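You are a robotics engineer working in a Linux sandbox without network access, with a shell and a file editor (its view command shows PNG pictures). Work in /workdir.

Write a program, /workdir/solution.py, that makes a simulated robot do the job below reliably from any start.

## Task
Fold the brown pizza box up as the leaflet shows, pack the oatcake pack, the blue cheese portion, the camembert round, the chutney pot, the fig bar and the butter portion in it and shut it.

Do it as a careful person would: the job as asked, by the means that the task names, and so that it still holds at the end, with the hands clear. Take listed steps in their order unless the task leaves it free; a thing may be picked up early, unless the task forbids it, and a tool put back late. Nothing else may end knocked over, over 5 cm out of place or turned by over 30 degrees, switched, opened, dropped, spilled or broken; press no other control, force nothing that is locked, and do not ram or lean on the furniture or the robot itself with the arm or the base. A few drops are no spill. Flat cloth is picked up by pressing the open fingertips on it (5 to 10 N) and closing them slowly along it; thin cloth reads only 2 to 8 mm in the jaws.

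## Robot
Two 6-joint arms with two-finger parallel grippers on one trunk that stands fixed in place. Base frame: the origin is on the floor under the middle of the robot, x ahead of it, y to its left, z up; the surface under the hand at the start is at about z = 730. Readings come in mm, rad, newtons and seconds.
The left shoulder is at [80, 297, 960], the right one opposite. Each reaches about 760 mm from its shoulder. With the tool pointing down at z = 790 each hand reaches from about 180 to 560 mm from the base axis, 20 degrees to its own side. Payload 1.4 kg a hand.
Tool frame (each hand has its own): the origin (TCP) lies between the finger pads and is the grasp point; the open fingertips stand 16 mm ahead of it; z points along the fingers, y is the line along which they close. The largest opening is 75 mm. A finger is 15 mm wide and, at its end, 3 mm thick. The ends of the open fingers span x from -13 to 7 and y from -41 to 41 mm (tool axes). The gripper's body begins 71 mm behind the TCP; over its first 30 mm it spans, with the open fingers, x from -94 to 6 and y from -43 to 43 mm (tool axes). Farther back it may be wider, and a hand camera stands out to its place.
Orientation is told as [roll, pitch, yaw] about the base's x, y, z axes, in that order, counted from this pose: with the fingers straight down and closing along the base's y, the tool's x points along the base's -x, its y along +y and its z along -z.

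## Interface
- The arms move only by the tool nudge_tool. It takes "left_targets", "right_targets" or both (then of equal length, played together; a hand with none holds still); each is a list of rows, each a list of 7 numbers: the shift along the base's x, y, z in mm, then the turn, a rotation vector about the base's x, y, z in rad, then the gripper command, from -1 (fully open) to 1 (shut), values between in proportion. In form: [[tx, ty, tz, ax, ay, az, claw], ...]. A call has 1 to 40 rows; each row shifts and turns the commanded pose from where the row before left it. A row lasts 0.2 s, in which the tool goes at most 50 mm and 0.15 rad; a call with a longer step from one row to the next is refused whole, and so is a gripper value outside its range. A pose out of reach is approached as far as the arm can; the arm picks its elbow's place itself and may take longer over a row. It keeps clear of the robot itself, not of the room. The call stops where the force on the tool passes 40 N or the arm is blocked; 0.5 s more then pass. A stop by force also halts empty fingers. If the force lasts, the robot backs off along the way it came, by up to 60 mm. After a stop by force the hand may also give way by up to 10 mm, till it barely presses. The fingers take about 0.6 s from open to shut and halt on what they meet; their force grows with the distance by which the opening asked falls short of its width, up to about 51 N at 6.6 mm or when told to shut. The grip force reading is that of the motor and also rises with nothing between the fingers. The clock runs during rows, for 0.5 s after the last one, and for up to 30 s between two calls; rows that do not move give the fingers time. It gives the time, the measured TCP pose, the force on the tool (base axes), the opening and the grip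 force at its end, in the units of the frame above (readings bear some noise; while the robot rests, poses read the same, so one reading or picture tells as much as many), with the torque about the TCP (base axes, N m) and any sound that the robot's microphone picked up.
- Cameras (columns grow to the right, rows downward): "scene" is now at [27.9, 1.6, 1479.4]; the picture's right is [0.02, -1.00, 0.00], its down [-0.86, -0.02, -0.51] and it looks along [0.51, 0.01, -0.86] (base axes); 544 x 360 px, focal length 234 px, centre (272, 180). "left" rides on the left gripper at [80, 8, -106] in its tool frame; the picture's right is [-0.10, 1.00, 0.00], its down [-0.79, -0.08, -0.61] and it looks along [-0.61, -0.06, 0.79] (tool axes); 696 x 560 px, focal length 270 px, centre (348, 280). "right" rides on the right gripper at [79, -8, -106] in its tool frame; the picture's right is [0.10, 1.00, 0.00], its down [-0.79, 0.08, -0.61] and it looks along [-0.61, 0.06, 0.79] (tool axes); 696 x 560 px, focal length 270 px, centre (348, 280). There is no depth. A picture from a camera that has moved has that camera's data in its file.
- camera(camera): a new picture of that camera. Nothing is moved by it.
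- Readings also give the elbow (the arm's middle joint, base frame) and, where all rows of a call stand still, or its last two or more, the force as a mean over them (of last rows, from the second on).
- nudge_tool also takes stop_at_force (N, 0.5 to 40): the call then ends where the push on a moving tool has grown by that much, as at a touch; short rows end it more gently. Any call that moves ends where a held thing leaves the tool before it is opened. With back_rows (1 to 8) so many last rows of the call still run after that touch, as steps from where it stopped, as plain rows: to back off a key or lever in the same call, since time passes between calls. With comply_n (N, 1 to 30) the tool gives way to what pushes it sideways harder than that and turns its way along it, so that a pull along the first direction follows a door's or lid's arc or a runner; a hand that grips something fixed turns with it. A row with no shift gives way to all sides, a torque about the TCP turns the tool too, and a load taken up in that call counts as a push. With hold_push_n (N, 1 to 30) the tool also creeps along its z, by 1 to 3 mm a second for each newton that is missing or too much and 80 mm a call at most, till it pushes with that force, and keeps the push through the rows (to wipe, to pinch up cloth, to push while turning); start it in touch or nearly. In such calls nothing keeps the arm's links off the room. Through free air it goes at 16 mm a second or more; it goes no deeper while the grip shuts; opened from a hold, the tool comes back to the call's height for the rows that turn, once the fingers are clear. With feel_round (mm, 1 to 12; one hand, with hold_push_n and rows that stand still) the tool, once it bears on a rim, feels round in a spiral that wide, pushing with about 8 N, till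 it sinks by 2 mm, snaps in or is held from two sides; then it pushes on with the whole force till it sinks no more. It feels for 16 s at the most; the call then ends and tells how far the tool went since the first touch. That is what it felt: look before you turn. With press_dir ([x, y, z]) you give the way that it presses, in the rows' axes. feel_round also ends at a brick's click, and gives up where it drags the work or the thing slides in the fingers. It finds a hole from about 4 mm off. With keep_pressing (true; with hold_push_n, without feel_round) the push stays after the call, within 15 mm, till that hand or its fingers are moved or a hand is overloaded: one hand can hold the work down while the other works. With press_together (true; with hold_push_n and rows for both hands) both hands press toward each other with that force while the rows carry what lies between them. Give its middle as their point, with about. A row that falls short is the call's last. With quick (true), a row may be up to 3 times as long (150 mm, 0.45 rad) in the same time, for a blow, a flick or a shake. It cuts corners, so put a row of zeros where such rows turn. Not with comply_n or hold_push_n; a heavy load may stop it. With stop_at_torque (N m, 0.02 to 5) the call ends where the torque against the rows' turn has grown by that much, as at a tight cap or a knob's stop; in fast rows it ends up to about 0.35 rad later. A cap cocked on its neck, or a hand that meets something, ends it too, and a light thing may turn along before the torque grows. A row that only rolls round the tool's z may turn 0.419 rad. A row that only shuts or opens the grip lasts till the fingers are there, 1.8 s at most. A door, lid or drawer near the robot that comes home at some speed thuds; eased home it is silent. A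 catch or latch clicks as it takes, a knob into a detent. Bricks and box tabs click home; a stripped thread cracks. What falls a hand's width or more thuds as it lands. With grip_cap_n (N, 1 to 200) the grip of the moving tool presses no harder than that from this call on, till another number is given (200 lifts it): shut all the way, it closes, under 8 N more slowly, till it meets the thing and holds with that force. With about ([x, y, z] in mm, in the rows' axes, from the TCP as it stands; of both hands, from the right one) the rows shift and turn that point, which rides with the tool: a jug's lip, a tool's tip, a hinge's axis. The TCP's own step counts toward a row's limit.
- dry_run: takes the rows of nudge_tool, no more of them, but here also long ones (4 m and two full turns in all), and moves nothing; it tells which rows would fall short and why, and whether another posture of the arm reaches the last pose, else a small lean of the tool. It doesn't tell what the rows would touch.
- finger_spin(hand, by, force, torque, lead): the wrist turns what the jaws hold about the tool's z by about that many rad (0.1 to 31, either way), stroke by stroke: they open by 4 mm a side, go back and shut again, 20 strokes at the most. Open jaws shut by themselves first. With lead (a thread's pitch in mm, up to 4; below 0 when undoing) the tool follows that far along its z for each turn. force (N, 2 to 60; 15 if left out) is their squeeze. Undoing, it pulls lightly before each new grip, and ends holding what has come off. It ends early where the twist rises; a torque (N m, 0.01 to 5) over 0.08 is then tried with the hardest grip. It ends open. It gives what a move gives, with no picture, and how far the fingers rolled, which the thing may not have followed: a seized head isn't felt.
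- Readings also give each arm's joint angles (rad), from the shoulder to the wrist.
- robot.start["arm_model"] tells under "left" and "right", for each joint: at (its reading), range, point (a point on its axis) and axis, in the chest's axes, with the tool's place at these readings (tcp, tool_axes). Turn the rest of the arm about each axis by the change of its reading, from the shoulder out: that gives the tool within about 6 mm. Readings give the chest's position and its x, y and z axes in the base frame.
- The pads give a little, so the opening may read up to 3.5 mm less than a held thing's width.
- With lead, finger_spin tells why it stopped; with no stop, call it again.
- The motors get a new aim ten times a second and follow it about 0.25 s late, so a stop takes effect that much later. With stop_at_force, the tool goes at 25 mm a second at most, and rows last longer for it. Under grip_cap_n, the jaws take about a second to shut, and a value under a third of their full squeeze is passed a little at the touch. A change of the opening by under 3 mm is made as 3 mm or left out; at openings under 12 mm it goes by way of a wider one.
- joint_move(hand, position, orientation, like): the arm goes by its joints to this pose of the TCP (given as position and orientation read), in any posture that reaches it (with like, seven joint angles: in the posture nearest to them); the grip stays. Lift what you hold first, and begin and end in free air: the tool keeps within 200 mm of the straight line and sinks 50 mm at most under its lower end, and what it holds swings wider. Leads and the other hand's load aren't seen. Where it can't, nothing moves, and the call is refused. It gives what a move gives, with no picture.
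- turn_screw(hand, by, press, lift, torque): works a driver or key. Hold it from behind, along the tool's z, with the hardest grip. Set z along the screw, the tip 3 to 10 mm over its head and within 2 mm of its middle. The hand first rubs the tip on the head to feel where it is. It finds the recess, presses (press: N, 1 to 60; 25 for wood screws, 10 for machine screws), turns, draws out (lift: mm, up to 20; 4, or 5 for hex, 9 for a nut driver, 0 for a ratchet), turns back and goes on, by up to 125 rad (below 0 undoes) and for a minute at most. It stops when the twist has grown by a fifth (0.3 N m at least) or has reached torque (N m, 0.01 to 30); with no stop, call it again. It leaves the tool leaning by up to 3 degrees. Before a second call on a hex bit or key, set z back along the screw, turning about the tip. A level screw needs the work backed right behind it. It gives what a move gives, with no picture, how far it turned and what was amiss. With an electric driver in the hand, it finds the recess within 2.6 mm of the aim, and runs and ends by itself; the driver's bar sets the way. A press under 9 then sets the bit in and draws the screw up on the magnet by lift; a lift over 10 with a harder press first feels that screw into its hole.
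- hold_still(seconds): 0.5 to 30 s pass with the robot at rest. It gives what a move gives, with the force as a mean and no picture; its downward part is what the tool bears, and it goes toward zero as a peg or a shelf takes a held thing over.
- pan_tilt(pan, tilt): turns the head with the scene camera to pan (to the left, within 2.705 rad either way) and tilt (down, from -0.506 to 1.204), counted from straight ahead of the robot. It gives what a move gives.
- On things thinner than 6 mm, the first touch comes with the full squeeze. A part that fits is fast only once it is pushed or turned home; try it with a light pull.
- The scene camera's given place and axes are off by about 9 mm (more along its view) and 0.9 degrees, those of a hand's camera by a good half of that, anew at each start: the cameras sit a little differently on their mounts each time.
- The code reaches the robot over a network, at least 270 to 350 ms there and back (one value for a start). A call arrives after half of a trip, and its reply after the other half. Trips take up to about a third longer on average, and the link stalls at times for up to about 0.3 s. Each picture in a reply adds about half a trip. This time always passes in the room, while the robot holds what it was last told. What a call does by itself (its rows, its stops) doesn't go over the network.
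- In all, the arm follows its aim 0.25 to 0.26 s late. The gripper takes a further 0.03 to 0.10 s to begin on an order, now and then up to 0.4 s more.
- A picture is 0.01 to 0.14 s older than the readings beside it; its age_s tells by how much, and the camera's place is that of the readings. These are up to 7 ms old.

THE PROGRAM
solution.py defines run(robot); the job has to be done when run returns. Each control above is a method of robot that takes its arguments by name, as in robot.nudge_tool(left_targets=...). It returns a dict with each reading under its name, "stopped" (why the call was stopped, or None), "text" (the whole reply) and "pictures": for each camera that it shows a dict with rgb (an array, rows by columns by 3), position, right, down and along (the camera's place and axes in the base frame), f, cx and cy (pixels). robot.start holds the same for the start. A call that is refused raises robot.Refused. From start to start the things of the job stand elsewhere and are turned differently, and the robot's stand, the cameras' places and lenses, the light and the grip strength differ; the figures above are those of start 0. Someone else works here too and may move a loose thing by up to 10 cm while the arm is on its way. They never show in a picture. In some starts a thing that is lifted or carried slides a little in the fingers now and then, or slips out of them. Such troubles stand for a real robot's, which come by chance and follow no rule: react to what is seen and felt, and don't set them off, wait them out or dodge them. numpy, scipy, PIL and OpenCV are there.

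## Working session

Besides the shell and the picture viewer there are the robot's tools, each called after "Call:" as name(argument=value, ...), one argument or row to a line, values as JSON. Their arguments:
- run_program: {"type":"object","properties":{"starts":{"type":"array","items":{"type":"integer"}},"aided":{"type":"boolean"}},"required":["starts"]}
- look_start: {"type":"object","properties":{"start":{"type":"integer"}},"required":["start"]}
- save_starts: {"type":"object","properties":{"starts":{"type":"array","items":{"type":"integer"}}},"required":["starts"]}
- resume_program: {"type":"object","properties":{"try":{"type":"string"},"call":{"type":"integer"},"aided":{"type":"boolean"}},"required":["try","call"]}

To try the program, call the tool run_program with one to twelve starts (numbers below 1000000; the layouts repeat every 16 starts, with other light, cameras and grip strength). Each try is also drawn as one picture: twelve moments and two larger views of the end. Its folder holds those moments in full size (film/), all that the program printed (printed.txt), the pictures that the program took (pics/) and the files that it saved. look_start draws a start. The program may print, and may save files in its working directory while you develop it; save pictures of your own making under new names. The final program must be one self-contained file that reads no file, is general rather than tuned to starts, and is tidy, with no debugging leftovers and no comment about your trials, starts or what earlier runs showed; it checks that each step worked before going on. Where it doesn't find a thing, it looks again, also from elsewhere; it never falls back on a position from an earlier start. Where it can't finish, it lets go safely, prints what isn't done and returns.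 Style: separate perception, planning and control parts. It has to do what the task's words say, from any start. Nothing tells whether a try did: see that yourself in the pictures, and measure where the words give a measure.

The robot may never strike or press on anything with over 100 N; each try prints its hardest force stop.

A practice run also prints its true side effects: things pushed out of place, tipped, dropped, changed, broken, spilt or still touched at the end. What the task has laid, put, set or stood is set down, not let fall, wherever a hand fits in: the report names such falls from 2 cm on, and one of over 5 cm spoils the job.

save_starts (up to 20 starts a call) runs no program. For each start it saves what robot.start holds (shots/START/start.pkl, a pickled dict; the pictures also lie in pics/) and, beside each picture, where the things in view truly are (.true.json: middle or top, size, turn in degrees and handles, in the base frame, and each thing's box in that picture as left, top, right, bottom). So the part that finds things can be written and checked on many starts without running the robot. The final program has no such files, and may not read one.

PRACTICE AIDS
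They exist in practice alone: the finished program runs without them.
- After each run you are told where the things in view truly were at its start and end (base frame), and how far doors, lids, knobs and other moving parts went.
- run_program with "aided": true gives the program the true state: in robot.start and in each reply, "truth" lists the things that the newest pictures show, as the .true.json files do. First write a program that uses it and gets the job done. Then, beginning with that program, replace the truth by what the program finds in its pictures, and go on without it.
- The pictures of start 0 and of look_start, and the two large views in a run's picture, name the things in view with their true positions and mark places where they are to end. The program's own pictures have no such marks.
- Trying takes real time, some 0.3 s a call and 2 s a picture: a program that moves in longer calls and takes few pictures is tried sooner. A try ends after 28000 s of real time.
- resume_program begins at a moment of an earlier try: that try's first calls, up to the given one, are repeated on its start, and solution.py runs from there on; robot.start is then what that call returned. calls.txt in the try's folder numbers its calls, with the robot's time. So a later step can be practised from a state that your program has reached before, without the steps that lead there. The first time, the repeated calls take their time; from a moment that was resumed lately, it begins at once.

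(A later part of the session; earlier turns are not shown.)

Call:
run_program(
  starts=[142,143,144,145,146,147,148,149,150,151,152,153],
  aided=true,
)

```text
start 142: the program ran to its end; ended at 1258 s after 478 calls; force stops 1, the hardest at 40 N; side effects: none; picture: runs/067_start142/film.png
truly, at the start (base frame, mm): brown pizza box middle [509.0, -159.0, 731.0], turned -170.0 degrees; oatcake pack middle [510.0, 331.0, 743.0], turned -152.0 degrees; brown pizza box inside top [510.0, -161.0, 733.0], turned -170.0 degrees; blue cheese portion middle [442.0, 296.0, 742.0], turned -152.0 degrees; camembert round middle [549.0, 256.0, 743.0], turned -152.0 degrees; chutney pot middle [482.0, 220.0, 743.0], turned -152.0 degrees; fig bar middle [589.0, 180.0, 742.0], turned -152.0 degrees; butter portion middle [521.0, 145.0, 742.0], turned -152.0 degrees; brown pizza box right front ear middle [371.0, -56.0, 731.0], turned to -0.0 degrees (shut 90.0, open 0.0); brown pizza box right side middle [392.0, -179.0, 731.0], turned to 0.0 degrees (shut 90.0, open 0.0); brown pizza box front wall middle [489.0, -37.0, 731.0], turned to -0.0 degrees (shut 90.0, open 0.0); brown pizza box wall top middle [484.0, -10.0, 731.0], turned to -0.0 degrees (shut 90.0, open 0.0); brown pizza box inner wall middle [479.0, 17.0, 731.0], turned to 0.0 degrees (shut 90.0, open 0.0); brown pizza box right back ear middle [413.0, -301.0, 731.0], turned to 0.0 degrees (shut 90.0, open 0.0); brown pizza box back wall middle [530.0, -281.0, 731.0], turned to -0.0 degrees (shut 90.0, open 0.0); brown pizza box left front ear middle [605.0, -16.0, 731.0], turned to -0.0 degrees (shut 90.0, open 0.0)
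truly, at the end (base frame, mm): brown pizza box middle [454.0, -84.0, 731.0], turned 177.0 degrees; brown pizza box inside top [454.0, -86.0, 733.0], turned 177.0 degrees; brown pizza box right back ear middle [382.0, -176.0, 756.0], turned to 89.5 degrees (shut 90.0, open 0.0); brown pizza box back wall middle [448.0, -184.0, 756.0], turned to 88.6 degrees (shut 90.0, open 0.0); brown pizza box lid middle [454.0, -90.0, 777.0], turned to 93.4 degrees (shut 90.0, open 0.0); brown pizza box right lid wing middle [365.0, -83.0, 758.0], turned to 90.2 degrees (shut 90.0, open 0.0); brown pizza box right side middle [360.0, -79.0, 756.0], turned to 89.5 degrees (shut 90.0, open 0.0); steel tray middle [516.0, 238.0, 736.0], turned -152.0 degrees; brown pizza box left side middle [548.0, -90.0, 756.0], turned to 89.5 degrees (shut 90.0, open 0.0); brown pizza box wall top middle [460.0, 12.0, 781.0], turned to 85.2 degrees (shut 90.0, open 0.0); brown pizza box inner wall middle [460.0, 8.0, 757.0], turned to 93.9 degrees (shut 90.0, open 0.0); brown pizza box front wall middle [460.0, 15.0, 756.0], turned to 89.4 degrees (shut 90.0, open 0.0)
truly, parts that move: brown pizza box right front ear turns from 90 (shut) to 0 (open) degrees: -0 at the start, -6.8 to 150.8 on the way, 89.6 at the end; brown pizza box right side turns from 90 (shut) to 0 (open) degrees: 0 at the start, 0 to 139.1 on the way, 89.5 at the end; brown pizza box front wall turns from 90 (shut) to 0 (open) degrees: -0 at the start, -0.7 to 90.7 on the way, 89.4 at the end; brown pizza box wall top turns from 90 (shut) to 0 (open) degrees: -0 at the start, -0.1 to 97 on the way, 85.2 at the end; brown pizza box inner wall turns from 90 (shut) to 0 (open) degrees: 0 at the start, -0.1 to 111 on the way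, 93.9 at the end; brown pizza box right back ear turns from 90 (shut) to 0 (open) degrees: 0 at the start, -6.8 to 149.8 on the way, 89.5 at the end; brown pizza box back wall turns from 90 (shut) to 0 (open) degrees: -0 at the start, -1.4 to 90.5 on the way, 88.6 at the end; brown pizza box left front ear turns from 90 (shut) to 0 (open) degrees: -0 at the start, -27.8 to 148.7 on the way, 89.6 at the end
The box is folded, packed and shut.

start 143: the program ran to its end; ended at 1243 s after 473 calls; force stops 2, the hardest at 40 N; side effects: none; picture: runs/067_start143/film.png
truly, at the start (base frame, mm): brown pizza box middle [531.0, -108.0, 731.0], turned 157.0 degrees; oatcake pack middle [465.0, 258.0, 743.0], turned -100.0 degrees; brown pizza box inside top [530.0, -110.0, 733.0], turned 157.0 degrees; blue cheese portion middle [452.0, 183.0, 742.0], turned -100.0 degrees; camembert round middle [549.0, 243.0, 743.0], turned -100.0 degrees; chutney pot middle [536.0, 168.0, 743.0], turned -100.0 degrees; fig bar middle [632.0, 229.0, 742.0], turned -100.0 degrees; butter portion middle [620.0, 154.0, 742.0], turned -100.0 degrees; brown pizza box right back ear middle [373.0, -174.0, 731.0], turned to 0.0 degrees (shut 90.0, open 0.0); brown pizza box right side middle [422.0, -61.0, 731.0], turned to 0.0 degrees (shut 90.0, open 0.0); brown pizza box right lid wing middle [333.0, -290.0, 731.0], turned to 0.0 degrees (shut 90.0, open 0.0); brown pizza box right front ear middle [472.0, 54.0, 731.0], turned to -0.0 degrees (shut 90.0, open 0.0); brown pizza box back wall middle [482.0, -222.0, 731.0], turned to -0.0 degrees (shut 90.0, open 0.0); brown pizza box lid middle [434.0, -330.0, 731.0], turned to -0.0 degrees (shut 90.0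, open 0.0); brown pizza box front wall middle [580.0, 6.0, 731.0], turned to -0.0 degrees (shut 90.0, open 0.0); brown pizza box wall top middle [591.0, 31.0, 731.0], turned to -0.0 degrees (shut 90.0, open 0.0)
truly, at the end (base frame, mm): brown pizza box middle [448.0, -74.0, 731.0], turned 178.0 degrees; brown pizza box inside top [448.0, -75.0, 733.0], turned 178.0 degrees; brown pizza box right back ear middle [380.0, -168.0, 756.0], turned to 89.5 degrees (shut 90.0, open 0.0); brown pizza box back wall middle [446.0, -173.0, 756.0], turned to 88.2 degrees (shut 90.0, open 0.0); brown pizza box lid middle [448.0, -80.0, 777.0], turned to 93.8 degrees (shut 90.0, open 0.0); brown pizza box right lid wing middle [359.0, -75.0, 758.0], turned to 89.5 degrees (shut 90.0, open 0.0); brown pizza box right side middle [355.0, -71.0, 756.0], turned to 90.0 degrees (shut 90.0, open 0.0); brown pizza box left side middle [543.0, -76.0, 756.0], turned to 89.5 degrees (shut 90.0, open 0.0); steel tray middle [542.0, 206.0, 736.0], turned -100.0 degrees; brown pizza box wall top middle [451.0, 22.0, 781.0], turned to 86.4 degrees (shut 90.0, open 0.0); brown pizza box inner wall middle [451.0, 19.0, 757.0], turned to 92.7 degrees (shut 90.0, open 0.0); brown pizza box front wall middle [451.0, 26.0, 756.0], turned to 89.4 degrees (shut 90.0, open 0.0)
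truly, parts that move: brown pizza box right back ear turns from 90 (shut) to 0 (open) degrees: 0 at the start, -3.6 to 150.5 on the way, 89.5 at the end; brown pizza box right side turns from 90 (shut) to 0 (open) degrees: 0 at the start, 0 to 136.9 on the way, 90 at the end; brown pizza box right lid wing turns from 90 (shut) to 0 (open) degrees: 0 at the start, 0 to 152.2 on the way, 89.5 at the end; brown pizza box right front ear turns from 90 (shut) to 0 (open) degrees: -0 at the start, -3.4 to 151.1 on the way, 89.6 at the end; brown pizza box back wall turns from 90 (shut) to 0 (open) degrees: -0 at the start, -1.4 to 90.5 on the way, 88.2 at the end; brown pizza box lid turns from 90 (shut) to 0 (open) degrees: -0 at the start, -1.9 to 93.8 on the way, 93.8 at the end; brown pizza box front wall turns from 90 (shut) to 0 (open) degrees: -0 at the start, -1.8 to 90.6 on the way, 89.4 at the end; brown pizza box wall top turns from 90 (shut) to 0 (open) degrees: -0 at the start, -0.1 to 97 on the way, 86.4 at the end
The box is folded, packed and shut.

start 144: the program ran to its end; ended at 858 s after 319 calls; force stops 1, the hardest at 40 N; side effects: none; picture: runs/067_start144/film.png
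truly, at the start (base frame, mm): brown pizza box middle [495.0, -238.0, 731.0], turned 177.0 degrees; oatcake pack middle [366.0, 187.0, 743.0], turned -81.0 degrees; brown pizza box inside top [495.0, -240.0, 733.0], turned 177.0 degrees; blue cheese portion middle [378.0, 112.0, 742.0], turned -81.0 degrees; camembert round middle [450.0, 201.0, 743.0], turned -81.0 degrees; chutney pot middle [462.0, 127.0, 743.0], turned -81.0 degrees; fig bar middle [534.0, 216.0, 742.0], turned -81.0 degrees; butter portion middle [546.0, 141.0, 742.0], turned -81.0 degrees; brown pizza box right front ear middle [382.0, -108.0, 731.0], turned to -0.0 degrees (shut 90.0, open 0.0); brown pizza box right side middle [376.0, -233.0, 731.0], turned to 0.0 degrees (shut 90.0, open 0.0); brown pizza box front wall middle [501.0, -114.0, 731.0], turned to -0.0 degrees (shut 90.0, open 0.0); brown pizza box wall top middle [502.0, -87.0, 731.0], turned to -0.0 degrees (shut 90.0, open 0.0); brown pizza box inner wall middle [503.0, -59.0, 731.0], turned to 0.0 degrees (shut 90.0, open 0.0); brown pizza box right back ear middle [371.0, -356.0, 731.0], turned to 0.0 degrees (shut 90.0, open 0.0); brown pizza box left front ear middle [619.0, -119.0, 731.0], turned to -0.0 degrees (shut 90.0, open 0.0); steel tray middle [456.0, 164.0, 736.0], turned -81.0 degrees
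truly, at the end (base frame, mm): brown pizza box middle [397.0, -169.0, 731.0], turned 179.0 degrees; oatcake pack middle [366.0, 187.0, 743.0], turned -81.0 degrees; brown pizza box inside top [397.0, -171.0, 733.0], turned 179.0 degrees; blue cheese portion middle [378.0, 112.0, 742.0], turned -81.0 degrees; camembert round middle [450.0, 201.0, 743.0], turned -81.0 degrees; chutney pot middle [462.0, 127.0, 743.0], turned -81.0 degrees; fig bar middle [534.0, 216.0, 742.0], turned -81.0 degrees; butter portion middle [546.0, 141.0, 742.0], turned -81.0 degrees; brown pizza box lid flap middle [389.0, -525.0, 731.0], turned to 0.0 degrees (shut 90.0, open 0.0); brown pizza box right lid wing middle [282.0, -412.0, 732.0], turned to 0.1 degrees (shut 90.0, open 0.0); brown pizza box lid middle [391.0, -411.0, 732.0], turned to -0.2 degrees (shut 90.0, open 0.0); steel tray middle [456.0, 164.0, 736.0], turned -81.0 degrees; brown pizza box left lid wing middle [500.0, -417.0, 732.0], turned to 0.1 degrees (shut 90.0, open 0.0); brown pizza box right back ear middle [326.0, -266.0, 758.0], turned to 84.1 degrees (shut 90.0, open 0.0); brown pizza box back wall middle [394.0, -293.0, 732.0], turned to 0.2 degrees (shut 90.0, open 0.0); brown pizza box left back ear middle [462.0, -269.0, 757.0], turned to 84.6 degrees (shut 90.0, open 0.0)
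truly, parts that move: brown pizza box right front ear turns from 90 (shut) to 0 (open) degrees: -0 at the start, -11.2 to 151.2 on the way, 89.5 at the end; brown pizza box right side turns from 90 (shut) to 0 (open) degrees: 0 at the start, 0 to 141.4 on the way, 84.5 at the end; brown pizza box front wall turns from 90 (shut) to 0 (open) degrees: -0 at the start, -2 to 91.1 on the way, 49.4 at the end; brown pizza box wall top turns from 90 (shut) to 0 (open) degrees: -0 at the start, -0.1 to 74.7 on the way, 38.3 at the end; brown pizza box inner wall turns from 90 (shut) to 0 (open) degrees: 0 at the start, 0 to 122.2 on the way, 73.2 at the end; brown pizza box right back ear turns from 90 (shut) to 0 (open) degrees: 0 at the start, -11.5 to 149.9 on the way, 84.1 at the end; brown pizza box left front ear turns from 90 (shut) to 0 (open) degrees: -0 at the start, -30.3 to 145.8 on the way, 87 at the end; brown pizza box back wall turns from 90 (shut) to 0 (open) degrees: -0 at the start, -0.4 to 0.4 on the way, 0.2 at the end
Not done: roll the front wall; fold the flap; fold the near wing; fold the far wing; raise the back wall; pack the foods; shut the lid

start 145: the program ran to its end; ended at 1256 s after 467 calls; force stops 0; side effects: none; picture: runs/067_start145/film.png
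truly, at the start (base frame, mm): brown pizza box middle [403.0, -279.0, 731.0], turned 154.0 degrees; oatcake pack middle [350.0, 71.0, 743.0], turned -87.0 degrees; brown pizza box inside top [402.0, -281.0, 733.0], turned 154.0 degrees; blue cheese portion middle [355.0, -5.0, 742.0], turned -87.0 degrees; camembert round middle [435.0, 76.0, 743.0], turned -87.0 degrees; chutney pot middle [440.0, 0.0, 743.0], turned -87.0 degrees; fig bar middle [520.0, 81.0, 742.0], turned -87.0 degrees; butter portion middle [525.0, 5.0, 742.0], turned -87.0 degrees; brown pizza box right side middle [296.0, -228.0, 731.0], turned to 0.0 degrees (shut 90.0, open 0.0); brown pizza box right front ear middle [351.0, -115.0, 731.0], turned to -0.0 degrees (shut 90.0, open 0.0); brown pizza box front wall middle [457.0, -168.0, 731.0], turned to -0.0 degrees (shut 90.0, open 0.0); brown pizza box wall top middle [469.0, -143.0, 731.0], turned to -0.0 degrees (shut 90.0, open 0.0); brown pizza box inner wall middle [481.0, -118.0, 731.0], turned to 0.0 degrees (shut 90.0, open 0.0); brown pizza box right back ear middle [243.0, -339.0, 731.0], turned to 0.0 degrees (shut 90.0, open 0.0); brown pizza box back wall middle [349.0, -391.0, 731.0], turned to -0.0 degrees (shut 90.0, open 0.0); brown pizza box left side middle [510.0, -331.0, 731.0], turned to 0.0 degrees (shut 90.0, open 0.0)
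truly, at the end (base frame, mm): brown pizza box inside top [416.0, -191.0, 733.0], turned 178.0 degrees; brown pizza box lid middle [416.0, -196.0, 778.0], turned to 94.2 degrees (shut 90.0, open 0.0); brown pizza box right back ear middle [347.0, -283.0, 756.0], turned to 89.4 degrees (shut 90.0, open 0.0); brown pizza box back wall middle [414.0, -289.0, 756.0], turned to 87.5 degrees (shut 90.0, open 0.0); brown pizza box right lid wing middle [326.0, -191.0, 758.0], turned to 89.2 degrees (shut 90.0, open 0.0); brown pizza box right side middle [322.0, -186.0, 756.0], turned to 90.1 degrees (shut 90.0, open 0.0); brown pizza box wall top middle [419.0, -93.0, 781.0], turned to 82.2 degrees (shut 90.0, open 0.0); brown pizza box left side middle [510.0, -191.0, 756.0], turned to 89.6 degrees (shut 90.0, open 0.0); brown pizza box lid flap middle [419.0, -101.0, 755.0], turned to 85.5 degrees (shut 90.0, open 0.0); brown pizza box inner wall middle [419.0, -97.0, 757.0], turned to 96.9 degrees (shut 90.0, open 0.0); brown pizza box right front ear middle [354.0, -91.0, 756.0], turned to 89.6 degrees (shut 90.0, open 0.0); brown pizza box front wall middle [419.0, -90.0, 756.0], turned to 89.5 degrees (shut 90.0, open 0.0); steel tray middle [437.0, 38.0, 736.0], turned -87.0 degrees; pizza box leaflet middle [763.0, -326.0, 863.0], turned -101.0 degrees
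truly, parts that move: brown pizza box right side turns from 90 (shut) to 0 (open) degrees: 0 at the start, 0 to 145.9 on the way, 90.1 at the end; brown pizza box right front ear turns from 90 (shut) to 0 (open) degrees: -0 at the start, -23.1 to 150.4 on the way, 89.6 at the end; brown pizza box front wall turns from 90 (shut) to 0 (open) degrees: -0 at the start, -1.1 to 90.7 on the way, 89.5 at the end; brown pizza box wall top turns from 90 (shut) to 0 (open) degrees: -0 at the start, -0.1 to 98.6 on the way, 82.2 at the end; brown pizza box inner wall turns from 90 (shut) to 0 (open) degrees: 0 at the start, 0 to 111.3 on the way, 96.9 at the end; brown pizza box right back ear turns from 90 (shut) to 0 (open) degrees: 0 at the start, -23.5 to 150.2 on the way, 89.4 at the end; brown pizza box back wall turns from 90 (shut) to 0 (open) degrees: -0 at the start, -1.7 to 90.5 on the way, 87.5 at the end; brown pizza box left side turns from 90 (shut) to 0 (open) degrees: 0 at the start, 0 to 145.7 on the way, 89.6 at the end
The box is folded, packed and shut.

start 146: the program ran to its end; ended at 1266 s after 489 calls; force stops 1, the hardest at 40 N; side effects: butter portion was let fall 2 cm into its place; picture: runs/067_start146/film.png
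truly, at the start (base frame, mm): brown pizza box middle [547.0, -152.0, 731.0], turned 158.0 degrees; oatcake pack middle [489.0, 178.0, 743.0], turned 5.0 degrees; brown pizza box inside top [546.0, -154.0, 733.0], turned 158.0 degrees; blue cheese portion middle [565.0, 184.0, 742.0], turned 5.0 degrees; camembert round middle [482.0, 262.0, 743.0], turned 5.0 degrees; chutney pot middle [558.0, 269.0, 743.0], turned 5.0 degrees; fig bar middle [475.0, 347.0, 742.0], turned 5.0 degrees; butter portion middle [551.0, 353.0, 742.0], turned 5.0 degrees; brown pizza box right side middle [436.0, -109.0, 731.0], turned to 0.0 degrees (shut 90.0, open 0.0); brown pizza box right back ear middle [391.0, -223.0, 731.0], turned to 0.0 degrees (shut 90.0, open 0.0); steel tray middle [520.0, 265.0, 736.0], turned 5.0 degrees; brown pizza box right front ear middle [483.0, 8.0, 731.0], turned to -0.0 degrees (shut 90.0, open 0.0); brown pizza box back wall middle [501.0, -267.0, 731.0], turned to -0.0 degrees (shut 90.0, open 0.0); brown pizza box right lid wing middle [355.0, -340.0, 731.0], turned to 0.0 degrees (shut 90.0, open 0.0); brown pizza box front wall middle [592.0, -37.0, 731.0], turned to -0.0 degrees (shut 90.0, open 0.0); brown pizza box wall top middle [603.0, -11.0, 731.0], turned to -0.0 degrees (shut 90.0, open 0.0)
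truly, at the end (base frame, mm): brown pizza box middle [454.0, -85.0, 731.0], turned 179.0 degrees; brown pizza box right back ear middle [386.0, -179.0, 756.0], turned to 89.5 degrees (shut 90.0, open 0.0); brown pizza box back wall middle [452.0, -185.0, 756.0], turned to 87.9 degrees (shut 90.0, open 0.0); brown pizza box lid middle [454.0, -92.0, 777.0], turned to 94.1 degrees (shut 90.0, open 0.0); brown pizza box right lid wing middle [365.0, -87.0, 758.0], turned to 89.4 degrees (shut 90.0, open 0.0); brown pizza box right side middle [360.0, -83.0, 756.0], turned to 90.0 degrees (shut 90.0, open 0.0); steel tray middle [520.0, 265.0, 736.0], turned 5.0 degrees; brown pizza box left side middle [548.0, -87.0, 756.0], turned to 89.6 degrees (shut 90.0, open 0.0); brown pizza box wall top middle [456.0, 11.0, 781.0], turned to 83.1 degrees (shut 90.0, open 0.0); brown pizza box inner wall middle [456.0, 7.0, 757.0], turned to 96.0 degrees (shut 90.0, open 0.0); brown pizza box front wall middle [457.0, 14.0, 756.0], turned to 89.5 degrees (shut 90.0, open 0.0)
truly, parts that move: brown pizza box right side turns from 90 (shut) to 0 (open) degrees: 0 at the start, 0 to 139.1 on the way, 90 at the end; brown pizza box right back ear turns from 90 (shut) to 0 (open) degrees: 0 at the start, -6.8 to 150.3 on the way, 89.5 at the end; brown pizza box right front ear turns from 90 (shut) to 0 (open) degrees: -0 at the start, -6.8 to 149.7 on the way, 89.6 at the end; brown pizza box back wall turns from 90 (shut) to 0 (open) degrees: -0 at the start, -2 to 90.5 on the way, 87.9 at the end; brown pizza box right lid wing turns from 90 (shut) to 0 (open) degrees: 0 at the start, 0 to 153.2 on the way, 89.4 at the end; brown pizza box front wall turns from 90 (shut)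 to 0 (open) degrees: -0 at the start, -1.7 to 90.6 on the way, 89.5 at the end; brown pizza box wall top turns from 90 (shut) to 0 (open) degrees: -0 at the start, -0.1 to 98.4 on the way, 83.1 at the end; brown pizza box lid turns from 90 (shut) to 0 (open) degrees: 0 at the start, -1.3 to 94.1 on the way, 94.1 at the end
The box is folded, packed and shut.

start 147: the program ran to its end; ended at 1226 s after 466 calls; force stops 2, the hardest at 40 N; side effects: none; picture: runs/067_start147/film.png
truly, at the start (base frame, mm): brown pizza box middle [419.0, -136.0, 731.0], turned -179.0 degrees; oatcake pack middle [337.0, 185.0, 743.0], turned -85.0 degrees; brown pizza box inside top [419.0, -138.0, 733.0], turned -179.0 degrees; blue cheese portion middle [343.0, 109.0, 742.0], turned -85.0 degrees; camembert round middle [422.0, 192.0, 743.0], turned -85.0 degrees; chutney pot middle [428.0, 117.0, 743.0], turned -85.0 degrees; fig bar middle [506.0, 200.0, 742.0], turned -85.0 degrees; butter portion middle [513.0, 124.0, 742.0], turned -85.0 degrees; brown pizza box right front ear middle [297.0, -14.0, 731.0], turned to -0.0 degrees (shut 90.0, open 0.0); brown pizza box right side middle [300.0, -139.0, 731.0], turned to 0.0 degrees (shut 90.0, open 0.0); steel tray middle [425.0, 154.0, 736.0], turned -85.0 degrees; brown pizza box front wall middle [415.0, -12.0, 731.0], turned to -0.0 degrees (shut 90.0, open 0.0); brown pizza box wall top middle [415.0, 15.0, 731.0], turned to -0.0 degrees (shut 90.0, open 0.0); brown pizza box inner wall middle [414.0, 43.0, 731.0], turned to 0.0 degrees (shut 90.0, open 0.0); brown pizza box right back ear middle [303.0, -262.0, 731.0], turned to 0.0 degrees (shut 90.0, open 0.0); brown pizza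 box back wall middle [422.0, -260.0, 731.0], turned to -0.0 degrees (shut 90.0, open 0.0)
truly, at the end (base frame, mm): brown pizza box middle [420.0, -78.0, 731.0], turned 178.0 degrees; brown pizza box inside top [420.0, -80.0, 733.0], turned 178.0 degrees; brown pizza box back wall middle [416.0, -178.0, 756.0], turned to 87.5 degrees (shut 90.0, open 0.0); brown pizza box right back ear middle [350.0, -171.0, 756.0], turned to 89.4 degrees (shut 90.0, open 0.0); brown pizza box lid middle [419.0, -85.0, 777.0], turned to 94.5 degrees (shut 90.0, open 0.0); brown pizza box right lid wing middle [330.0, -79.0, 758.0], turned to 88.9 degrees (shut 90.0, open 0.0); brown pizza box right side middle [325.0, -75.0, 756.0], turned to 89.7 degrees (shut 90.0, open 0.0); steel tray middle [425.0, 156.0, 736.0], turned -85.0 degrees; brown pizza box left side middle [514.0, -81.0, 756.0], turned to 89.6 degrees (shut 90.0, open 0.0); brown pizza box wall top middle [423.0, 18.0, 781.0], turned to 85.4 degrees (shut 90.0, open 0.0); brown pizza box lid flap middle [423.0, 10.0, 754.0], turned to 85.3 degrees (shut 90.0, open 0.0); brown pizza box inner wall middle [423.0, 14.0, 757.0], turned to 93.8 degrees (shut 90.0, open 0.0); pizza box leaflet middle [717.0, -280.0, 863.0], turned -85.0 degrees; brown pizza box right front ear middle [358.0, 20.0, 756.0], turned to 89.6 degrees (shut 90.0, open 0.0); brown pizza box front wall middle [423.0, 21.0, 756.0], turned to 89.4 degrees (shut 90.0, open 0.0); red napkin middle [665.0, 298.0, 747.0], its own corners [[644.0, 402.0, 731.0], [571.0, 286.0, 735.0], [656.0, 154.0, 756.0], [767.0, 354.0, 731.0]], 35% lying open
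truly, parts that move: brown pizza box right front ear turns from 90 (shut) to 0 (open) degrees: -0 at the start, -4.7 to 151 on the way, 89.6 at the end; brown pizza box right side turns from 90 (shut) to 0 (open) degrees: 0 at the start, 0 to 137.8 on the way, 89.7 at the end; brown pizza box front wall turns from 90 (shut) to 0 (open) degrees: -0 at the start, -2.5 to 90.7 on the way, 89.4 at the end; brown pizza box wall top turns from 90 (shut) to 0 (open) degrees: -0 at the start, -0.2 to 98 on the way, 85.4 at the end; brown pizza box inner wall turns from 90 (shut) to 0 (open) degrees: 0 at the start, 0 to 108.1 on the way, 93.8 at the end; brown pizza box right back ear turns from 90 (shut) to 0 (open) degrees: 0 at the start, -4.9 to 151.1 on the way, 89.4 at the end; brown pizza box back wall turns from 90 (shut) to 0 (open) degrees: -0 at the start, -1.3 to 90.5 on the way, 87.5 at the end; brown pizza box lid turns from 90 (shut) to 0 (open) degrees: 0 at the start, -0.5 to 94.5 on the way, 94.5 at the end
The box is folded, packed and shut.

start 148: the program ran to its end; ended at 1493 s after 573 calls; force stops 0; side effects: none; picture: runs/067_start148/film.png
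truly, at the start (base frame, mm): brown pizza box middle [508.0, -145.0, 731.0], turned -178.0 degrees; oatcake pack middle [455.0, 142.0, 743.0], turned 18.0 degrees; brown pizza box inside top [508.0, -147.0, 733.0], turned -178.0 degrees; blue cheese portion middle [528.0, 166.0, 742.0], turned 18.0 degrees; camembert round middle [429.0, 223.0, 743.0], turned 18.0 degrees; chutney pot middle [501.0, 247.0, 743.0], turned 18.0 degrees; fig bar middle [402.0, 304.0, 742.0], turned 18.0 degrees; butter portion middle [475.0, 328.0, 742.0], turned 18.0 degrees; brown pizza box right front ear middle [384.0, -25.0, 731.0], turned to -0.0 degrees (shut 90.0, open 0.0); brown pizza box right side middle [389.0, -150.0, 731.0], turned to 0.0 degrees (shut 90.0, open 0.0); steel tray middle [465.0, 235.0, 736.0], turned 18.0 degrees; brown pizza box wall top middle [502.0, 6.0, 731.0], turned to -0.0 degrees (shut 90.0, open 0.0); brown pizza box inner wall middle [501.0, 33.0, 731.0], turned to 0.0 degrees (shut 90.0, open 0.0); brown pizza box front wall middle [503.0, -22.0, 731.0], turned to -0.0 degrees (shut 90.0, open 0.0); brown pizza box right back ear middle [394.0, -273.0, 731.0], turned to 0.0 degrees (shut 90.0, open 0.0); brown pizza box left front ear middle [621.0, -16.0, 731.0], turned to -0.0 degrees (shut 90.0, open 0.0)
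truly, at the end (base frame, mm): brown pizza box middle [455.0, -87.0, 731.0], turned 178.0 degrees; brown pizza box right back ear middle [385.0, -180.0, 756.0], turned to 89.4 degrees (shut 90.0, open 0.0); brown pizza box back wall middle [452.0, -187.0, 756.0], turned to 87.3 degrees (shut 90.0, open 0.0); brown pizza box lid middle [455.0, -94.0, 782.0], turned to 91.5 degrees (shut 90.0, open 0.0); steel tray middle [465.0, 235.0, 736.0], turned 18.0 degrees; brown pizza box right lid wing middle [365.0, -87.0, 763.0], turned to 88.1 degrees (shut 90.0, open 0.0); brown pizza box right side middle [361.0, -84.0, 756.0], turned to 89.5 degrees (shut 90.0, open 0.0); brown pizza box left side middle [550.0, -90.0, 756.0], turned to 89.4 degrees (shut 90.0, open 0.0); brown pizza box wall top middle [459.0, 9.0, 781.0], turned to 80.9 degrees (shut 90.0, open 0.0); brown pizza box lid flap middle [458.0, 1.0, 764.0], turned to 87.9 degrees (shut 90.0, open 0.0); brown pizza box inner wall middle [459.0, 5.0, 757.0], turned to 98.2 degrees (shut 90.0, open 0.0); brown pizza box front wall middle [459.0, 12.0, 756.0], turned to 89.5 degrees (shut 90.0, open 0.0)
truly, parts that move: brown pizza box right front ear turns from 90 (shut) to 0 (open) degrees: -0 at the start, -6.8 to 150.5 on the way, 89.6 at the end; brown pizza box right side turns from 90 (shut) to 0 (open) degrees: 0 at the start, 0 to 139.1 on the way, 89.5 at the end; brown pizza box wall top turns from 90 (shut) to 0 (open) degrees: -0 at the start, -0.2 to 97.9 on the way, 80.9 at the end; brown pizza box inner wall turns from 90 (shut) to 0 (open) degrees: 0 at the start, 0 to 112.2 on the way, 98.2 at the end; brown pizza box front wall turns from 90 (shut) to 0 (open) degrees: -0 at the start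, -0.8 to 90.6 on the way, 89.5 at the end; brown pizza box right back ear turns from 90 (shut) to 0 (open) degrees: 0 at the start, -6.8 to 150.1 on the way, 89.4 at the end; brown pizza box left front ear turns from 90 (shut) to 0 (open) degrees: -0 at the start, -27.8 to 147.3 on the way, 89.6 at the end; brown pizza box right lid wing turns from 90 (shut) to 0 (open) degrees: 0 at the start, 0 to 148.8 on the way, 88.1 at the end
The box is folded, packed and shut.

start 149: the program ran to its end; ended at 1218 s after 477 calls; force stops 1, the hardest at 40 N; side effects: none; picture: runs/067_start149/film.png
truly, at the start (base frame, mm): brown pizza box middle [394.0, -192.0, 731.0], turned 174.0 degrees; oatcake pack middle [305.0, 111.0, 743.0], turned 9.0 degrees; brown pizza box inside top [394.0, -194.0, 733.0], turned 174.0 degrees; blue cheese portion middle [380.0, 122.0, 742.0], turned 9.0 degrees; camembert round middle [293.0, 195.0, 743.0], turned 9.0 degrees; chutney pot middle [368.0, 206.0, 743.0], turned 9.0 degrees; fig bar middle [280.0, 279.0, 742.0], turned 9.0 degrees; butter portion middle [355.0, 290.0, 742.0], turned 9.0 degrees; brown pizza box right front ear middle [290.0, -55.0, 731.0], turned to -0.0 degrees (shut 90.0, open 0.0); brown pizza box front wall middle [408.0, -69.0, 731.0], turned to -0.0 degrees (shut 90.0, open 0.0); brown pizza box wall top middle [411.0, -41.0, 731.0], turned to -0.0 degrees (shut 90.0, open 0.0); brown pizza box right side middle [276.0, -179.0, 731.0], turned to 0.0 degrees (shut 90.0, open 0.0); brown pizza box inner wall middle [414.0, -14.0, 731.0], turned to 0.0 degrees (shut 90.0, open 0.0); steel tray middle [330.0, 200.0, 736.0], turned 9.0 degrees; brown pizza box left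 front ear middle [526.0, -81.0, 731.0], turned to -0.0 degrees (shut 90.0, open 0.0); brown pizza box right back ear middle [262.0, -301.0, 731.0], turned to 0.0 degrees (shut 90.0, open 0.0)
truly, at the end (base frame, mm): brown pizza box middle [422.0, -87.0, 731.0], turned 178.0 degrees; brown pizza box back wall middle [419.0, -187.0, 756.0], turned to 87.3 degrees (shut 90.0, open 0.0); brown pizza box right back ear middle [352.0, -181.0, 756.0], turned to 89.4 degrees (shut 90.0, open 0.0); steel tray middle [330.0, 200.0, 736.0], turned 9.0 degrees; brown pizza box lid middle [421.0, -94.0, 782.0], turned to 91.7 degrees (shut 90.0, open 0.0); brown pizza box right lid wing middle [332.0, -88.0, 763.0], turned to 89.1 degrees (shut 90.0, open 0.0); brown pizza box right side middle [327.0, -84.0, 756.0], turned to 89.5 degrees (shut 90.0, open 0.0); brown pizza box left side middle [516.0, -89.0, 756.0], turned to 89.5 degrees (shut 90.0, open 0.0); brown pizza box wall top middle [424.0, 9.0, 781.0], turned to 88.5 degrees (shut 90.0, open 0.0); brown pizza box lid flap middle [424.0, 1.0, 763.0], turned to 87.8 degrees (shut 90.0, open 0.0); brown pizza box inner wall middle [424.0, 5.0, 757.0], turned to 90.7 degrees (shut 90.0, open 0.0); brown pizza box right front ear middle [359.0, 11.0, 756.0], turned to 89.6 degrees (shut 90.0, open 0.0); red napkin middle [615.0, 348.0, 747.0], its own corners [[594.0, 452.0, 731.0], [522.0, 335.0, 735.0], [606.0, 204.0, 756.0], [717.0, 404.0, 731.0]], 35% lying open; brown pizza box front wall middle [424.0, 12.0, 756.0], turned to 89.4 degrees (shut 90.0, open 0.0); pizza box leaflet middle [723.0, -94.0, 863.0], turned -73.0 degrees
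truly, parts that move: brown pizza box right front ear turns from 90 (shut) to 0 (open) degrees: -0 at the start, -4.3 to 150.8 on the way, 89.6 at the end; brown pizza box front wall turns from 90 (shut) to 0 (open) degrees: -0 at the start, -1.2 to 90.6 on the way, 89.4 at the end; brown pizza box wall top turns from 90 (shut) to 0 (open) degrees: -0 at the start, -0.6 to 98.2 on the way, 88.5 at the end; brown pizza box right side turns from 90 (shut) to 0 (open) degrees: 0 at the start, 0 to 137.5 on the way, 89.5 at the end; brown pizza box inner wall turns from 90 (shut) to 0 (open) degrees: 0 at the start, 0 to 111.3 on the way, 90.7 at the end; brown pizza box left front ear turns from 90 (shut) to 0 (open) degrees: -0 at the start, -27.8 to 144 on the way, 89.6 at the end; brown pizza box right back ear turns from 90 (shut) to 0 (open) degrees: 0 at the start, -4.4 to 150 on the way, 89.4 at the end; brown pizza box back wall turns from 90 (shut) to 0 (open) degrees: -0 at the start, -1.5 to 90.5 on the way, 87.3 at the end
The box is folded, packed and shut.

start 150: the program ran to its end; ended at 1280 s after 491 calls; force stops 1, the hardest at 40 N; side effects: none; picture: runs/067_start150/film.png
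truly, at the start (base frame, mm): brown pizza box middle [533.0, -262.0, 731.0], turned 170.0 degrees; oatcake pack middle [445.0, 153.0, 743.0], turned -100.0 degrees; brown pizza box inside top [533.0, -264.0, 733.0], turned 170.0 degrees; blue cheese portion middle [432.0, 78.0, 742.0], turned -100.0 degrees; camembert round middle [529.0, 138.0, 743.0], turned -100.0 degrees; chutney pot middle [516.0, 63.0, 743.0], turned -100.0 degrees; fig bar middle [613.0, 123.0, 742.0], turned -100.0 degrees; butter portion middle [599.0, 49.0, 742.0], turned -100.0 degrees; brown pizza box right side middle [416.0, -241.0, 731.0], turned to 0.0 degrees (shut 90.0, open 0.0); brown pizza box right front ear middle [439.0, -118.0, 731.0], turned to -0.0 degrees (shut 90.0, open 0.0); brown pizza box right back ear middle [394.0, -362.0, 731.0], turned to 0.0 degrees (shut 90.0, open 0.0); brown pizza box front wall middle [555.0, -141.0, 731.0], turned to -0.0 degrees (shut 90.0, open 0.0); brown pizza box wall top middle [560.0, -113.0, 731.0], turned to -0.0 degrees (shut 90.0, open 0.0); brown pizza box back wall middle [511.0, -384.0, 731.0], turned to -0.0 degrees (shut 90.0, open 0.0); brown pizza box inner wall middle [565.0, -86.0, 731.0], turned to 0.0 degrees (shut 90.0, open 0.0); brown pizza box right lid wing middle [382.0, -484.0, 731.0], turned to 0.0 degrees (shut 90.0, open 0.0)
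truly, at the end (base frame, mm): brown pizza box inside top [447.0, -139.0, 733.0], turned 178.0 degrees; brown pizza box right back ear middle [376.0, -231.0, 756.0], turned to 89.4 degrees (shut 90.0, open 0.0); brown pizza box back wall middle [443.0, -238.0, 756.0], turned to 87.5 degrees (shut 90.0, open 0.0); brown pizza box lid middle [447.0, -145.0, 777.0], turned to 94.3 degrees (shut 90.0, open 0.0); brown pizza box right lid wing middle [357.0, -138.0, 758.0], turned to 89.8 degrees (shut 90.0, open 0.0); brown pizza box right side middle [353.0, -134.0, 756.0], turned to 89.9 degrees (shut 90.0, open 0.0); brown pizza box left side middle [541.0, -142.0, 756.0], turned to 89.6 degrees (shut 90.0, open 0.0); brown pizza box wall top middle [451.0, -42.0, 781.0], turned to 83.0 degrees (shut 90.0, open 0.0); brown pizza box lid flap middle [450.0, -50.0, 754.0], turned to 85.5 degrees (shut 90.0, open 0.0); brown pizza box inner wall middle [451.0, -46.0, 757.0], turned to 96.1 degrees (shut 90.0, open 0.0); brown pizza box front wall middle [451.0, -38.0, 756.0], turned to 89.5 degrees (shut 90.0, open 0.0); steel tray middle [522.0, 101.0, 736.0], turned -100.0 degrees
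truly, parts that move: brown pizza box right side turns from 90 (shut) to 0 (open) degrees: 0 at the start, 0 to 139.9 on the way, 89.9 at the end; brown pizza box right front ear turns from 90 (shut) to 0 (open) degrees: -0 at the start, -8.1 to 150.8 on the way, 89.6 at the end; brown pizza box right back ear turns from 90 (shut) to 0 (open) degrees: 0 at the start, -8.4 to 150.2 on the way, 89.4 at the end; brown pizza box front wall turns from 90 (shut) to 0 (open) degrees: -0 at the start, -1.6 to 90.6 on the way, 89.5 at the end; brown pizza box wall top turns from 90 (shut) to 0 (open) degrees: -0 at the start, -0.1 to 98.5 on the way, 83 at the end; brown pizza box back wall turns from 90 (shut) to 0 (open) degrees: -0 at the start, -1.5 to 90.5 on the way, 87.5 at the end; brown pizza box inner wall turns from 90 (shut) to 0 (open) degrees: 0 at the start, 0 to 110.5 on the way, 96.1 at the end; brown pizza box right lid wing turns from 90 (shut) to 0 (open) degrees: 0 at the start, 0 to 152.8 on the way, 89.8 at the end
The box is folded, packed and shut.

start 151: the program ran to its end; ended at 928 s after 374 calls; force stops 1, the hardest at 40 N; side effects: none; picture: runs/067_start151/film.png
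truly, at the start (base frame, mm): brown pizza box middle [512.0, -207.0, 731.0], turned 167.0 degrees; oatcake pack middle [430.0, 198.0, 743.0], turned -99.0 degrees; brown pizza box inside top [511.0, -209.0, 733.0], turned 167.0 degrees; blue cheese portion middle [418.0, 123.0, 742.0], turned -99.0 degrees; camembert round middle [514.0, 184.0, 743.0], turned -99.0 degrees; chutney pot middle [502.0, 109.0, 743.0], turned -99.0 degrees; fig bar middle [598.0, 170.0, 742.0], turned -99.0 degrees; butter portion middle [586.0, 95.0, 742.0], turned -99.0 degrees; steel tray middle [508.0, 146.0, 736.0], turned -99.0 degrees; brown pizza box right front ear middle [424.0, -59.0, 731.0], turned to -0.0 degrees (shut 90.0, open 0.0); brown pizza box right side middle [396.0, -181.0, 731.0], turned to 0.0 degrees (shut 90.0, open 0.0); brown pizza box right back ear middle [369.0, -301.0, 731.0], turned to 0.0 degrees (shut 90.0, open 0.0); brown pizza box front wall middle [540.0, -87.0, 731.0], turned to -0.0 degrees (shut 90.0, open 0.0); brown pizza box wall top middle [546.0, -60.0, 731.0], turned to -0.0 degrees (shut 90.0, open 0.0); brown pizza box inner wall middle [552.0, -33.0, 731.0], turned to 0.0 degrees (shut 90.0, open 0.0); brown pizza box back wall middle [484.0, -328.0, 731.0], turned to -0.0 degrees (shut 90.0, open 0.0)
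truly, at the end (base frame, mm): brown pizza box middle [456.0, -110.0, 732.0], turned 178.0 degrees; oatcake pack middle [430.0, 198.0, 743.0], turned -99.0 degrees; brown pizza box inside top [456.0, -112.0, 733.0], turned 178.0 degrees; blue cheese portion middle [418.0, 123.0, 742.0], turned -99.0 degrees; camembert round middle [514.0, 184.0, 743.0], turned -99.0 degrees; chutney pot middle [502.0, 109.0, 743.0], turned -99.0 degrees; fig bar middle [598.0, 170.0, 742.0], turned -99.0 degrees; butter portion middle [586.0, 95.0, 742.0], turned -99.0 degrees; brown pizza box lid flap middle [444.0, -450.0, 751.0], turned to 77.5 degrees (shut 90.0, open 0.0); brown pizza box right lid wing middle [352.0, -352.0, 750.0], turned to 71.0 degrees (shut 90.0, open 0.0); brown pizza box lid middle [447.0, -352.0, 731.0], turned to 0.0 degrees (shut 90.0, open 0.0); steel tray middle [508.0, 146.0, 736.0], turned -99.0 degrees; brown pizza box left lid wing middle [556.0, -359.0, 732.0], turned to 0.8 degrees (shut 90.0, open 0.0); brown pizza box right back ear middle [386.0, -206.0, 756.0], turned to 83.8 degrees (shut 90.0, open 0.0); brown pizza box back wall middle [451.0, -234.0, 732.0], turned to -0.0 degrees (shut 90.0, open 0.0); brown pizza box right front ear middle [395.0, -12.0, 756.0], turned to 89.6 degrees (shut 90.0, open 0.0)
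truly, parts that move: brown pizza box right front ear turns from 90 (shut) to 0 (open) degrees: -0 at the start, -6.8 to 150.5 on the way, 89.6 at the end; brown pizza box right side turns from 90 (shut) to 0 (open) degrees: 0 at the start, 0 to 139.1 on the way, 90.6 at the end; brown pizza box right back ear turns from 90 (shut) to 0 (open) degrees: 0 at the start, -6.8 to 150.5 on the way, 83.8 at the end; brown pizza box front wall turns from 90 (shut) to 0 (open) degrees: -0 at the start, -2.5 to 90.7 on the way, 89.4 at the end; brown pizza box wall top turns from 90 (shut) to 0 (open) degrees: -0 at the start, -0.1 to 98.7 on the way, 85.4 at the end; brown pizza box inner wall turns from 90 (shut) to 0 (open) degrees: 0 at the start, 0 to 111.1 on the way, 93.7 at the end; brown pizza box back wall turns from 90 (shut) to 0 (open) degrees: -0 at the start, -0.6 to 0.5 on the way, -0 at the end; brown pizza box right lid wing turns from 90 (shut) to 0 (open) degrees: 0 at the start, 0 to 122.8 on the way, 71 at the end
Not done: fold the near wing; fold the far wing; raise the back wall; pack the foods; shut the lid

start 152: the program ran to its end; ended at 1202 s after 457 calls; force stops 0; side effects: none; picture: runs/067_start152/film.png
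truly, at the start (base frame, mm): brown pizza box middle [470.0, -182.0, 731.0], turned 173.0 degrees; oatcake pack middle [525.0, 261.0, 743.0], turned 144.0 degrees; brown pizza box inside top [469.0, -183.0, 733.0], turned 173.0 degrees; blue cheese portion middle [463.0, 305.0, 742.0], turned 144.0 degrees; camembert round middle [476.0, 192.0, 743.0], turned 144.0 degrees; chutney pot middle [414.0, 236.0, 743.0], turned 144.0 degrees; fig bar middle [426.0, 123.0, 742.0], turned 144.0 degrees; butter portion middle [365.0, 167.0, 742.0], turned 144.0 degrees; steel tray middle [445.0, 214.0, 736.0], turned 144.0 degrees; brown pizza box right front ear middle [368.0, -42.0, 731.0], turned to -0.0 degrees (shut 90.0, open 0.0); brown pizza box right side middle [352.0, -166.0, 731.0], turned to 0.0 degrees (shut 90.0, open 0.0); brown pizza box front wall middle [486.0, -59.0, 731.0], turned to -0.0 degrees (shut 90.0, open 0.0); brown pizza box right back ear middle [336.0, -288.0, 731.0], turned to 0.0 degrees (shut 90.0, open 0.0); brown pizza box wall top middle [489.0, -31.0, 731.0], turned to -0.0 degrees (shut 90.0, open 0.0); brown pizza box inner wall middle [493.0, -4.0, 731.0], turned to 0.0 degrees (shut 90.0, open 0.0); brown pizza box back wall middle [453.0, -304.0, 731.0], turned to -0.0 degrees (shut 90.0, open 0.0)
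truly, at the end (base frame, mm): brown pizza box middle [417.0, -79.0, 731.0], turned 179.0 degrees; brown pizza box inside top [417.0, -81.0, 733.0], turned 179.0 degrees; brown pizza box back wall middle [416.0, -179.0, 756.0], turned to 89.0 degrees (shut 90.0, open 0.0); brown pizza box right back ear middle [349.0, -174.0, 756.0], turned to 89.5 degrees (shut 90.0, open 0.0); brown pizza box lid middle [417.0, -85.0, 777.0], turned to 93.0 degrees (shut 90.0, open 0.0); steel tray middle [445.0, 214.0, 736.0], turned 144.0 degrees; brown pizza box right lid wing middle [328.0, -81.0, 758.0], turned to 89.9 degrees (shut 90.0, open 0.0); brown pizza box right side middle [323.0, -78.0, 756.0], turned to 89.5 degrees (shut 90.0, open 0.0); brown pizza box left side middle [511.0, -80.0, 756.0], turned to 89.5 degrees (shut 90.0, open 0.0); brown pizza box wall top middle [418.0, 17.0, 781.0], turned to 81.9 degrees (shut 90.0, open 0.0); brown pizza box inner wall middle [418.0, 13.0, 757.0], turned to 97.2 degrees (shut 90.0, open 0.0); brown pizza box right front ear middle [353.0, 18.0, 756.0], turned to 89.6 degrees (shut 90.0, open 0.0); brown pizza box front wall middle [418.0, 20.0, 756.0], turned to 89.5 degrees (shut 90.0, open 0.0)
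truly, parts that move: brown pizza box right front ear turns from 90 (shut) to 0 (open) degrees: -0 at the start, -7 to 151.4 on the way, 89.6 at the end; brown pizza box right side turns from 90 (shut) to 0 (open) degrees: 0 at the start, 0 to 139.4 on the way, 89.5 at the end; brown pizza box front wall turns from 90 (shut) to 0 (open) degrees: -0 at the start, -1 to 90.9 on the way, 89.5 at the end; brown pizza box right back ear turns from 90 (shut) to 0 (open) degrees: 0 at the start, -7.3 to 149.6 on the way, 89.5 at the end; brown pizza box wall top turns from 90 (shut) to 0 (open) degrees: -0 at the start, -0.2 to 98.2 on the way, 81.9 at the end; brown pizza box inner wall turns from 90 (shut) to 0 (open) degrees: 0 at the start, 0 to 110.8 on the way, 97.2 at the end; brown pizza box back wall turns from 90 (shut) to 0 (open) degrees: -0 at the start, -0.6 to 90.5 on the way, 89 at the end; brown pizza box right lid wing turns from 90 (shut) to 0 (open) degrees: 0 at the start, 0 to 153.9 on the way, 89.9 at the end
The box is folded, packed and shut.

start 153: the program ran to its end; ended at 974 s after 385 calls; force stops 4, the hardest at 40 N; side effects: none; picture: runs/067_start153/film.png
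truly, at the start (base frame, mm): brown pizza box middle [461.0, -306.0, 731.0], turned 179.0 degrees; oatcake pack middle [402.0, 14.0, 743.0], turned -9.0 degrees; brown pizza box inside top [461.0, -308.0, 733.0], turned 179.0 degrees; blue cheese portion middle [477.0, 2.0, 742.0], turned -9.0 degrees; camembert round middle [415.0, 98.0, 743.0], turned -9.0 degrees; chutney pot middle [490.0, 86.0, 743.0], turned -9.0 degrees; fig bar middle [429.0, 182.0, 742.0], turned -9.0 degrees; butter portion middle [504.0, 170.0, 742.0], turned -9.0 degrees; brown pizza box right front ear middle [346.0, -178.0, 731.0], turned to -0.0 degrees (shut 90.0, open 0.0); brown pizza box inner wall middle [465.0, -127.0, 731.0], turned to 0.0 degrees (shut 90.0, open 0.0); brown pizza box wall top middle [465.0, -154.0, 731.0], turned to -0.0 degrees (shut 90.0, open 0.0); brown pizza box front wall middle [464.0, -182.0, 731.0], turned to -0.0 degrees (shut 90.0, open 0.0); brown pizza box right side middle [342.0, -303.0, 731.0], turned to 0.0 degrees (shut 90.0, open 0.0); steel tray middle [453.0, 92.0, 736.0], turned -9.0 degrees; brown pizza box left front ear middle [583.0, -184.0, 731.0], turned to -0.0 degrees (shut 90.0, open 0.0); brown pizza box right back ear middle [339.0, -426.0, 731.0], turned to 0.0 degrees (shut 90.0, open 0.0)
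truly, at the end (base frame, mm): brown pizza box middle [399.0, -185.0, 731.0], turned -179.0 degrees; oatcake pack middle [403.0, 21.0, 743.0], turned -9.0 degrees; brown pizza box inside top [399.0, -187.0, 733.0], turned -179.0 degrees; blue cheese portion middle [478.0, 10.0, 742.0], turned -9.0 degrees; camembert round middle [416.0, 105.0, 743.0], turned -9.0 degrees; chutney pot middle [491.0, 93.0, 743.0], turned -9.0 degrees; fig bar middle [429.0, 189.0, 742.0], turned -9.0 degrees; butter portion middle [504.0, 177.0, 742.0], turned -9.0 degrees; brown pizza box right lid wing middle [295.0, -433.0, 732.0], turned to 1.1 degrees (shut 90.0, open 0.0); brown pizza box lid flap middle [406.0, -542.0, 732.0], turned to 0.0 degrees (shut 90.0, open 0.0); brown pizza box lid middle [404.0, -428.0, 732.0], turned to -0.2 degrees (shut 90.0, open 0.0); brown pizza box right back ear middle [331.0, -285.0, 759.0], turned to 83.6 degrees (shut 90.0, open 0.0); brown pizza box left lid wing middle [512.0, -429.0, 732.0], turned to 0.1 degrees (shut 90.0, open 0.0); brown pizza box back wall middle [401.0, -309.0, 732.0], turned to 0.2 degrees (shut 90.0, open 0.0); steel tray middle [454.0, 101.0, 736.0], turned -9.0 degrees; brown pizza box left back ear middle [471.0, -283.0, 759.0], turned to 83.7 degrees (shut 90.0, open 0.0)
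truly, parts that move: brown pizza box right front ear turns from 90 (shut) to 0 (open) degrees: -0 at the start, -5.4 to 151 on the way, 90.1 at the end; brown pizza box inner wall turns from 90 (shut) to 0 (open) degrees: 0 at the start, -2.1 to 46.2 on the way, 10.3 at the end; brown pizza box wall top turns from 90 (shut) to 0 (open) degrees: -0 at the start, -0.1 to 136.5 on the way, 64.3 at the end; brown pizza box front wall turns from 90 (shut) to 0 (open) degrees: -0 at the start, -2.1 to 91.3 on the way, 15.6 at the end; brown pizza box right side turns from 90 (shut) to 0 (open) degrees: 0 at the start, 0 to 138.2 on the way, 82.4 at the end; brown pizza box left front ear turns from 90 (shut) to 0 (open) degrees: -0 at the start, -28.8 to 149.6 on the way, 89.2 at the end; brown pizza box right back ear turns from 90 (shut) to 0 (open) degrees: 0 at the start, -5.6 to 150.5 on the way, 83.6 at the end; brown pizza box back wall turns from 90 (shut) to 0 (open) degrees: -0 at the start, -0 to 0.9 on the way, 0.2 at the end
Not done: roll the front wall; fold the flap; fold the near wing; fold the far wing; raise the back wall; pack the foods; shut the lid
```

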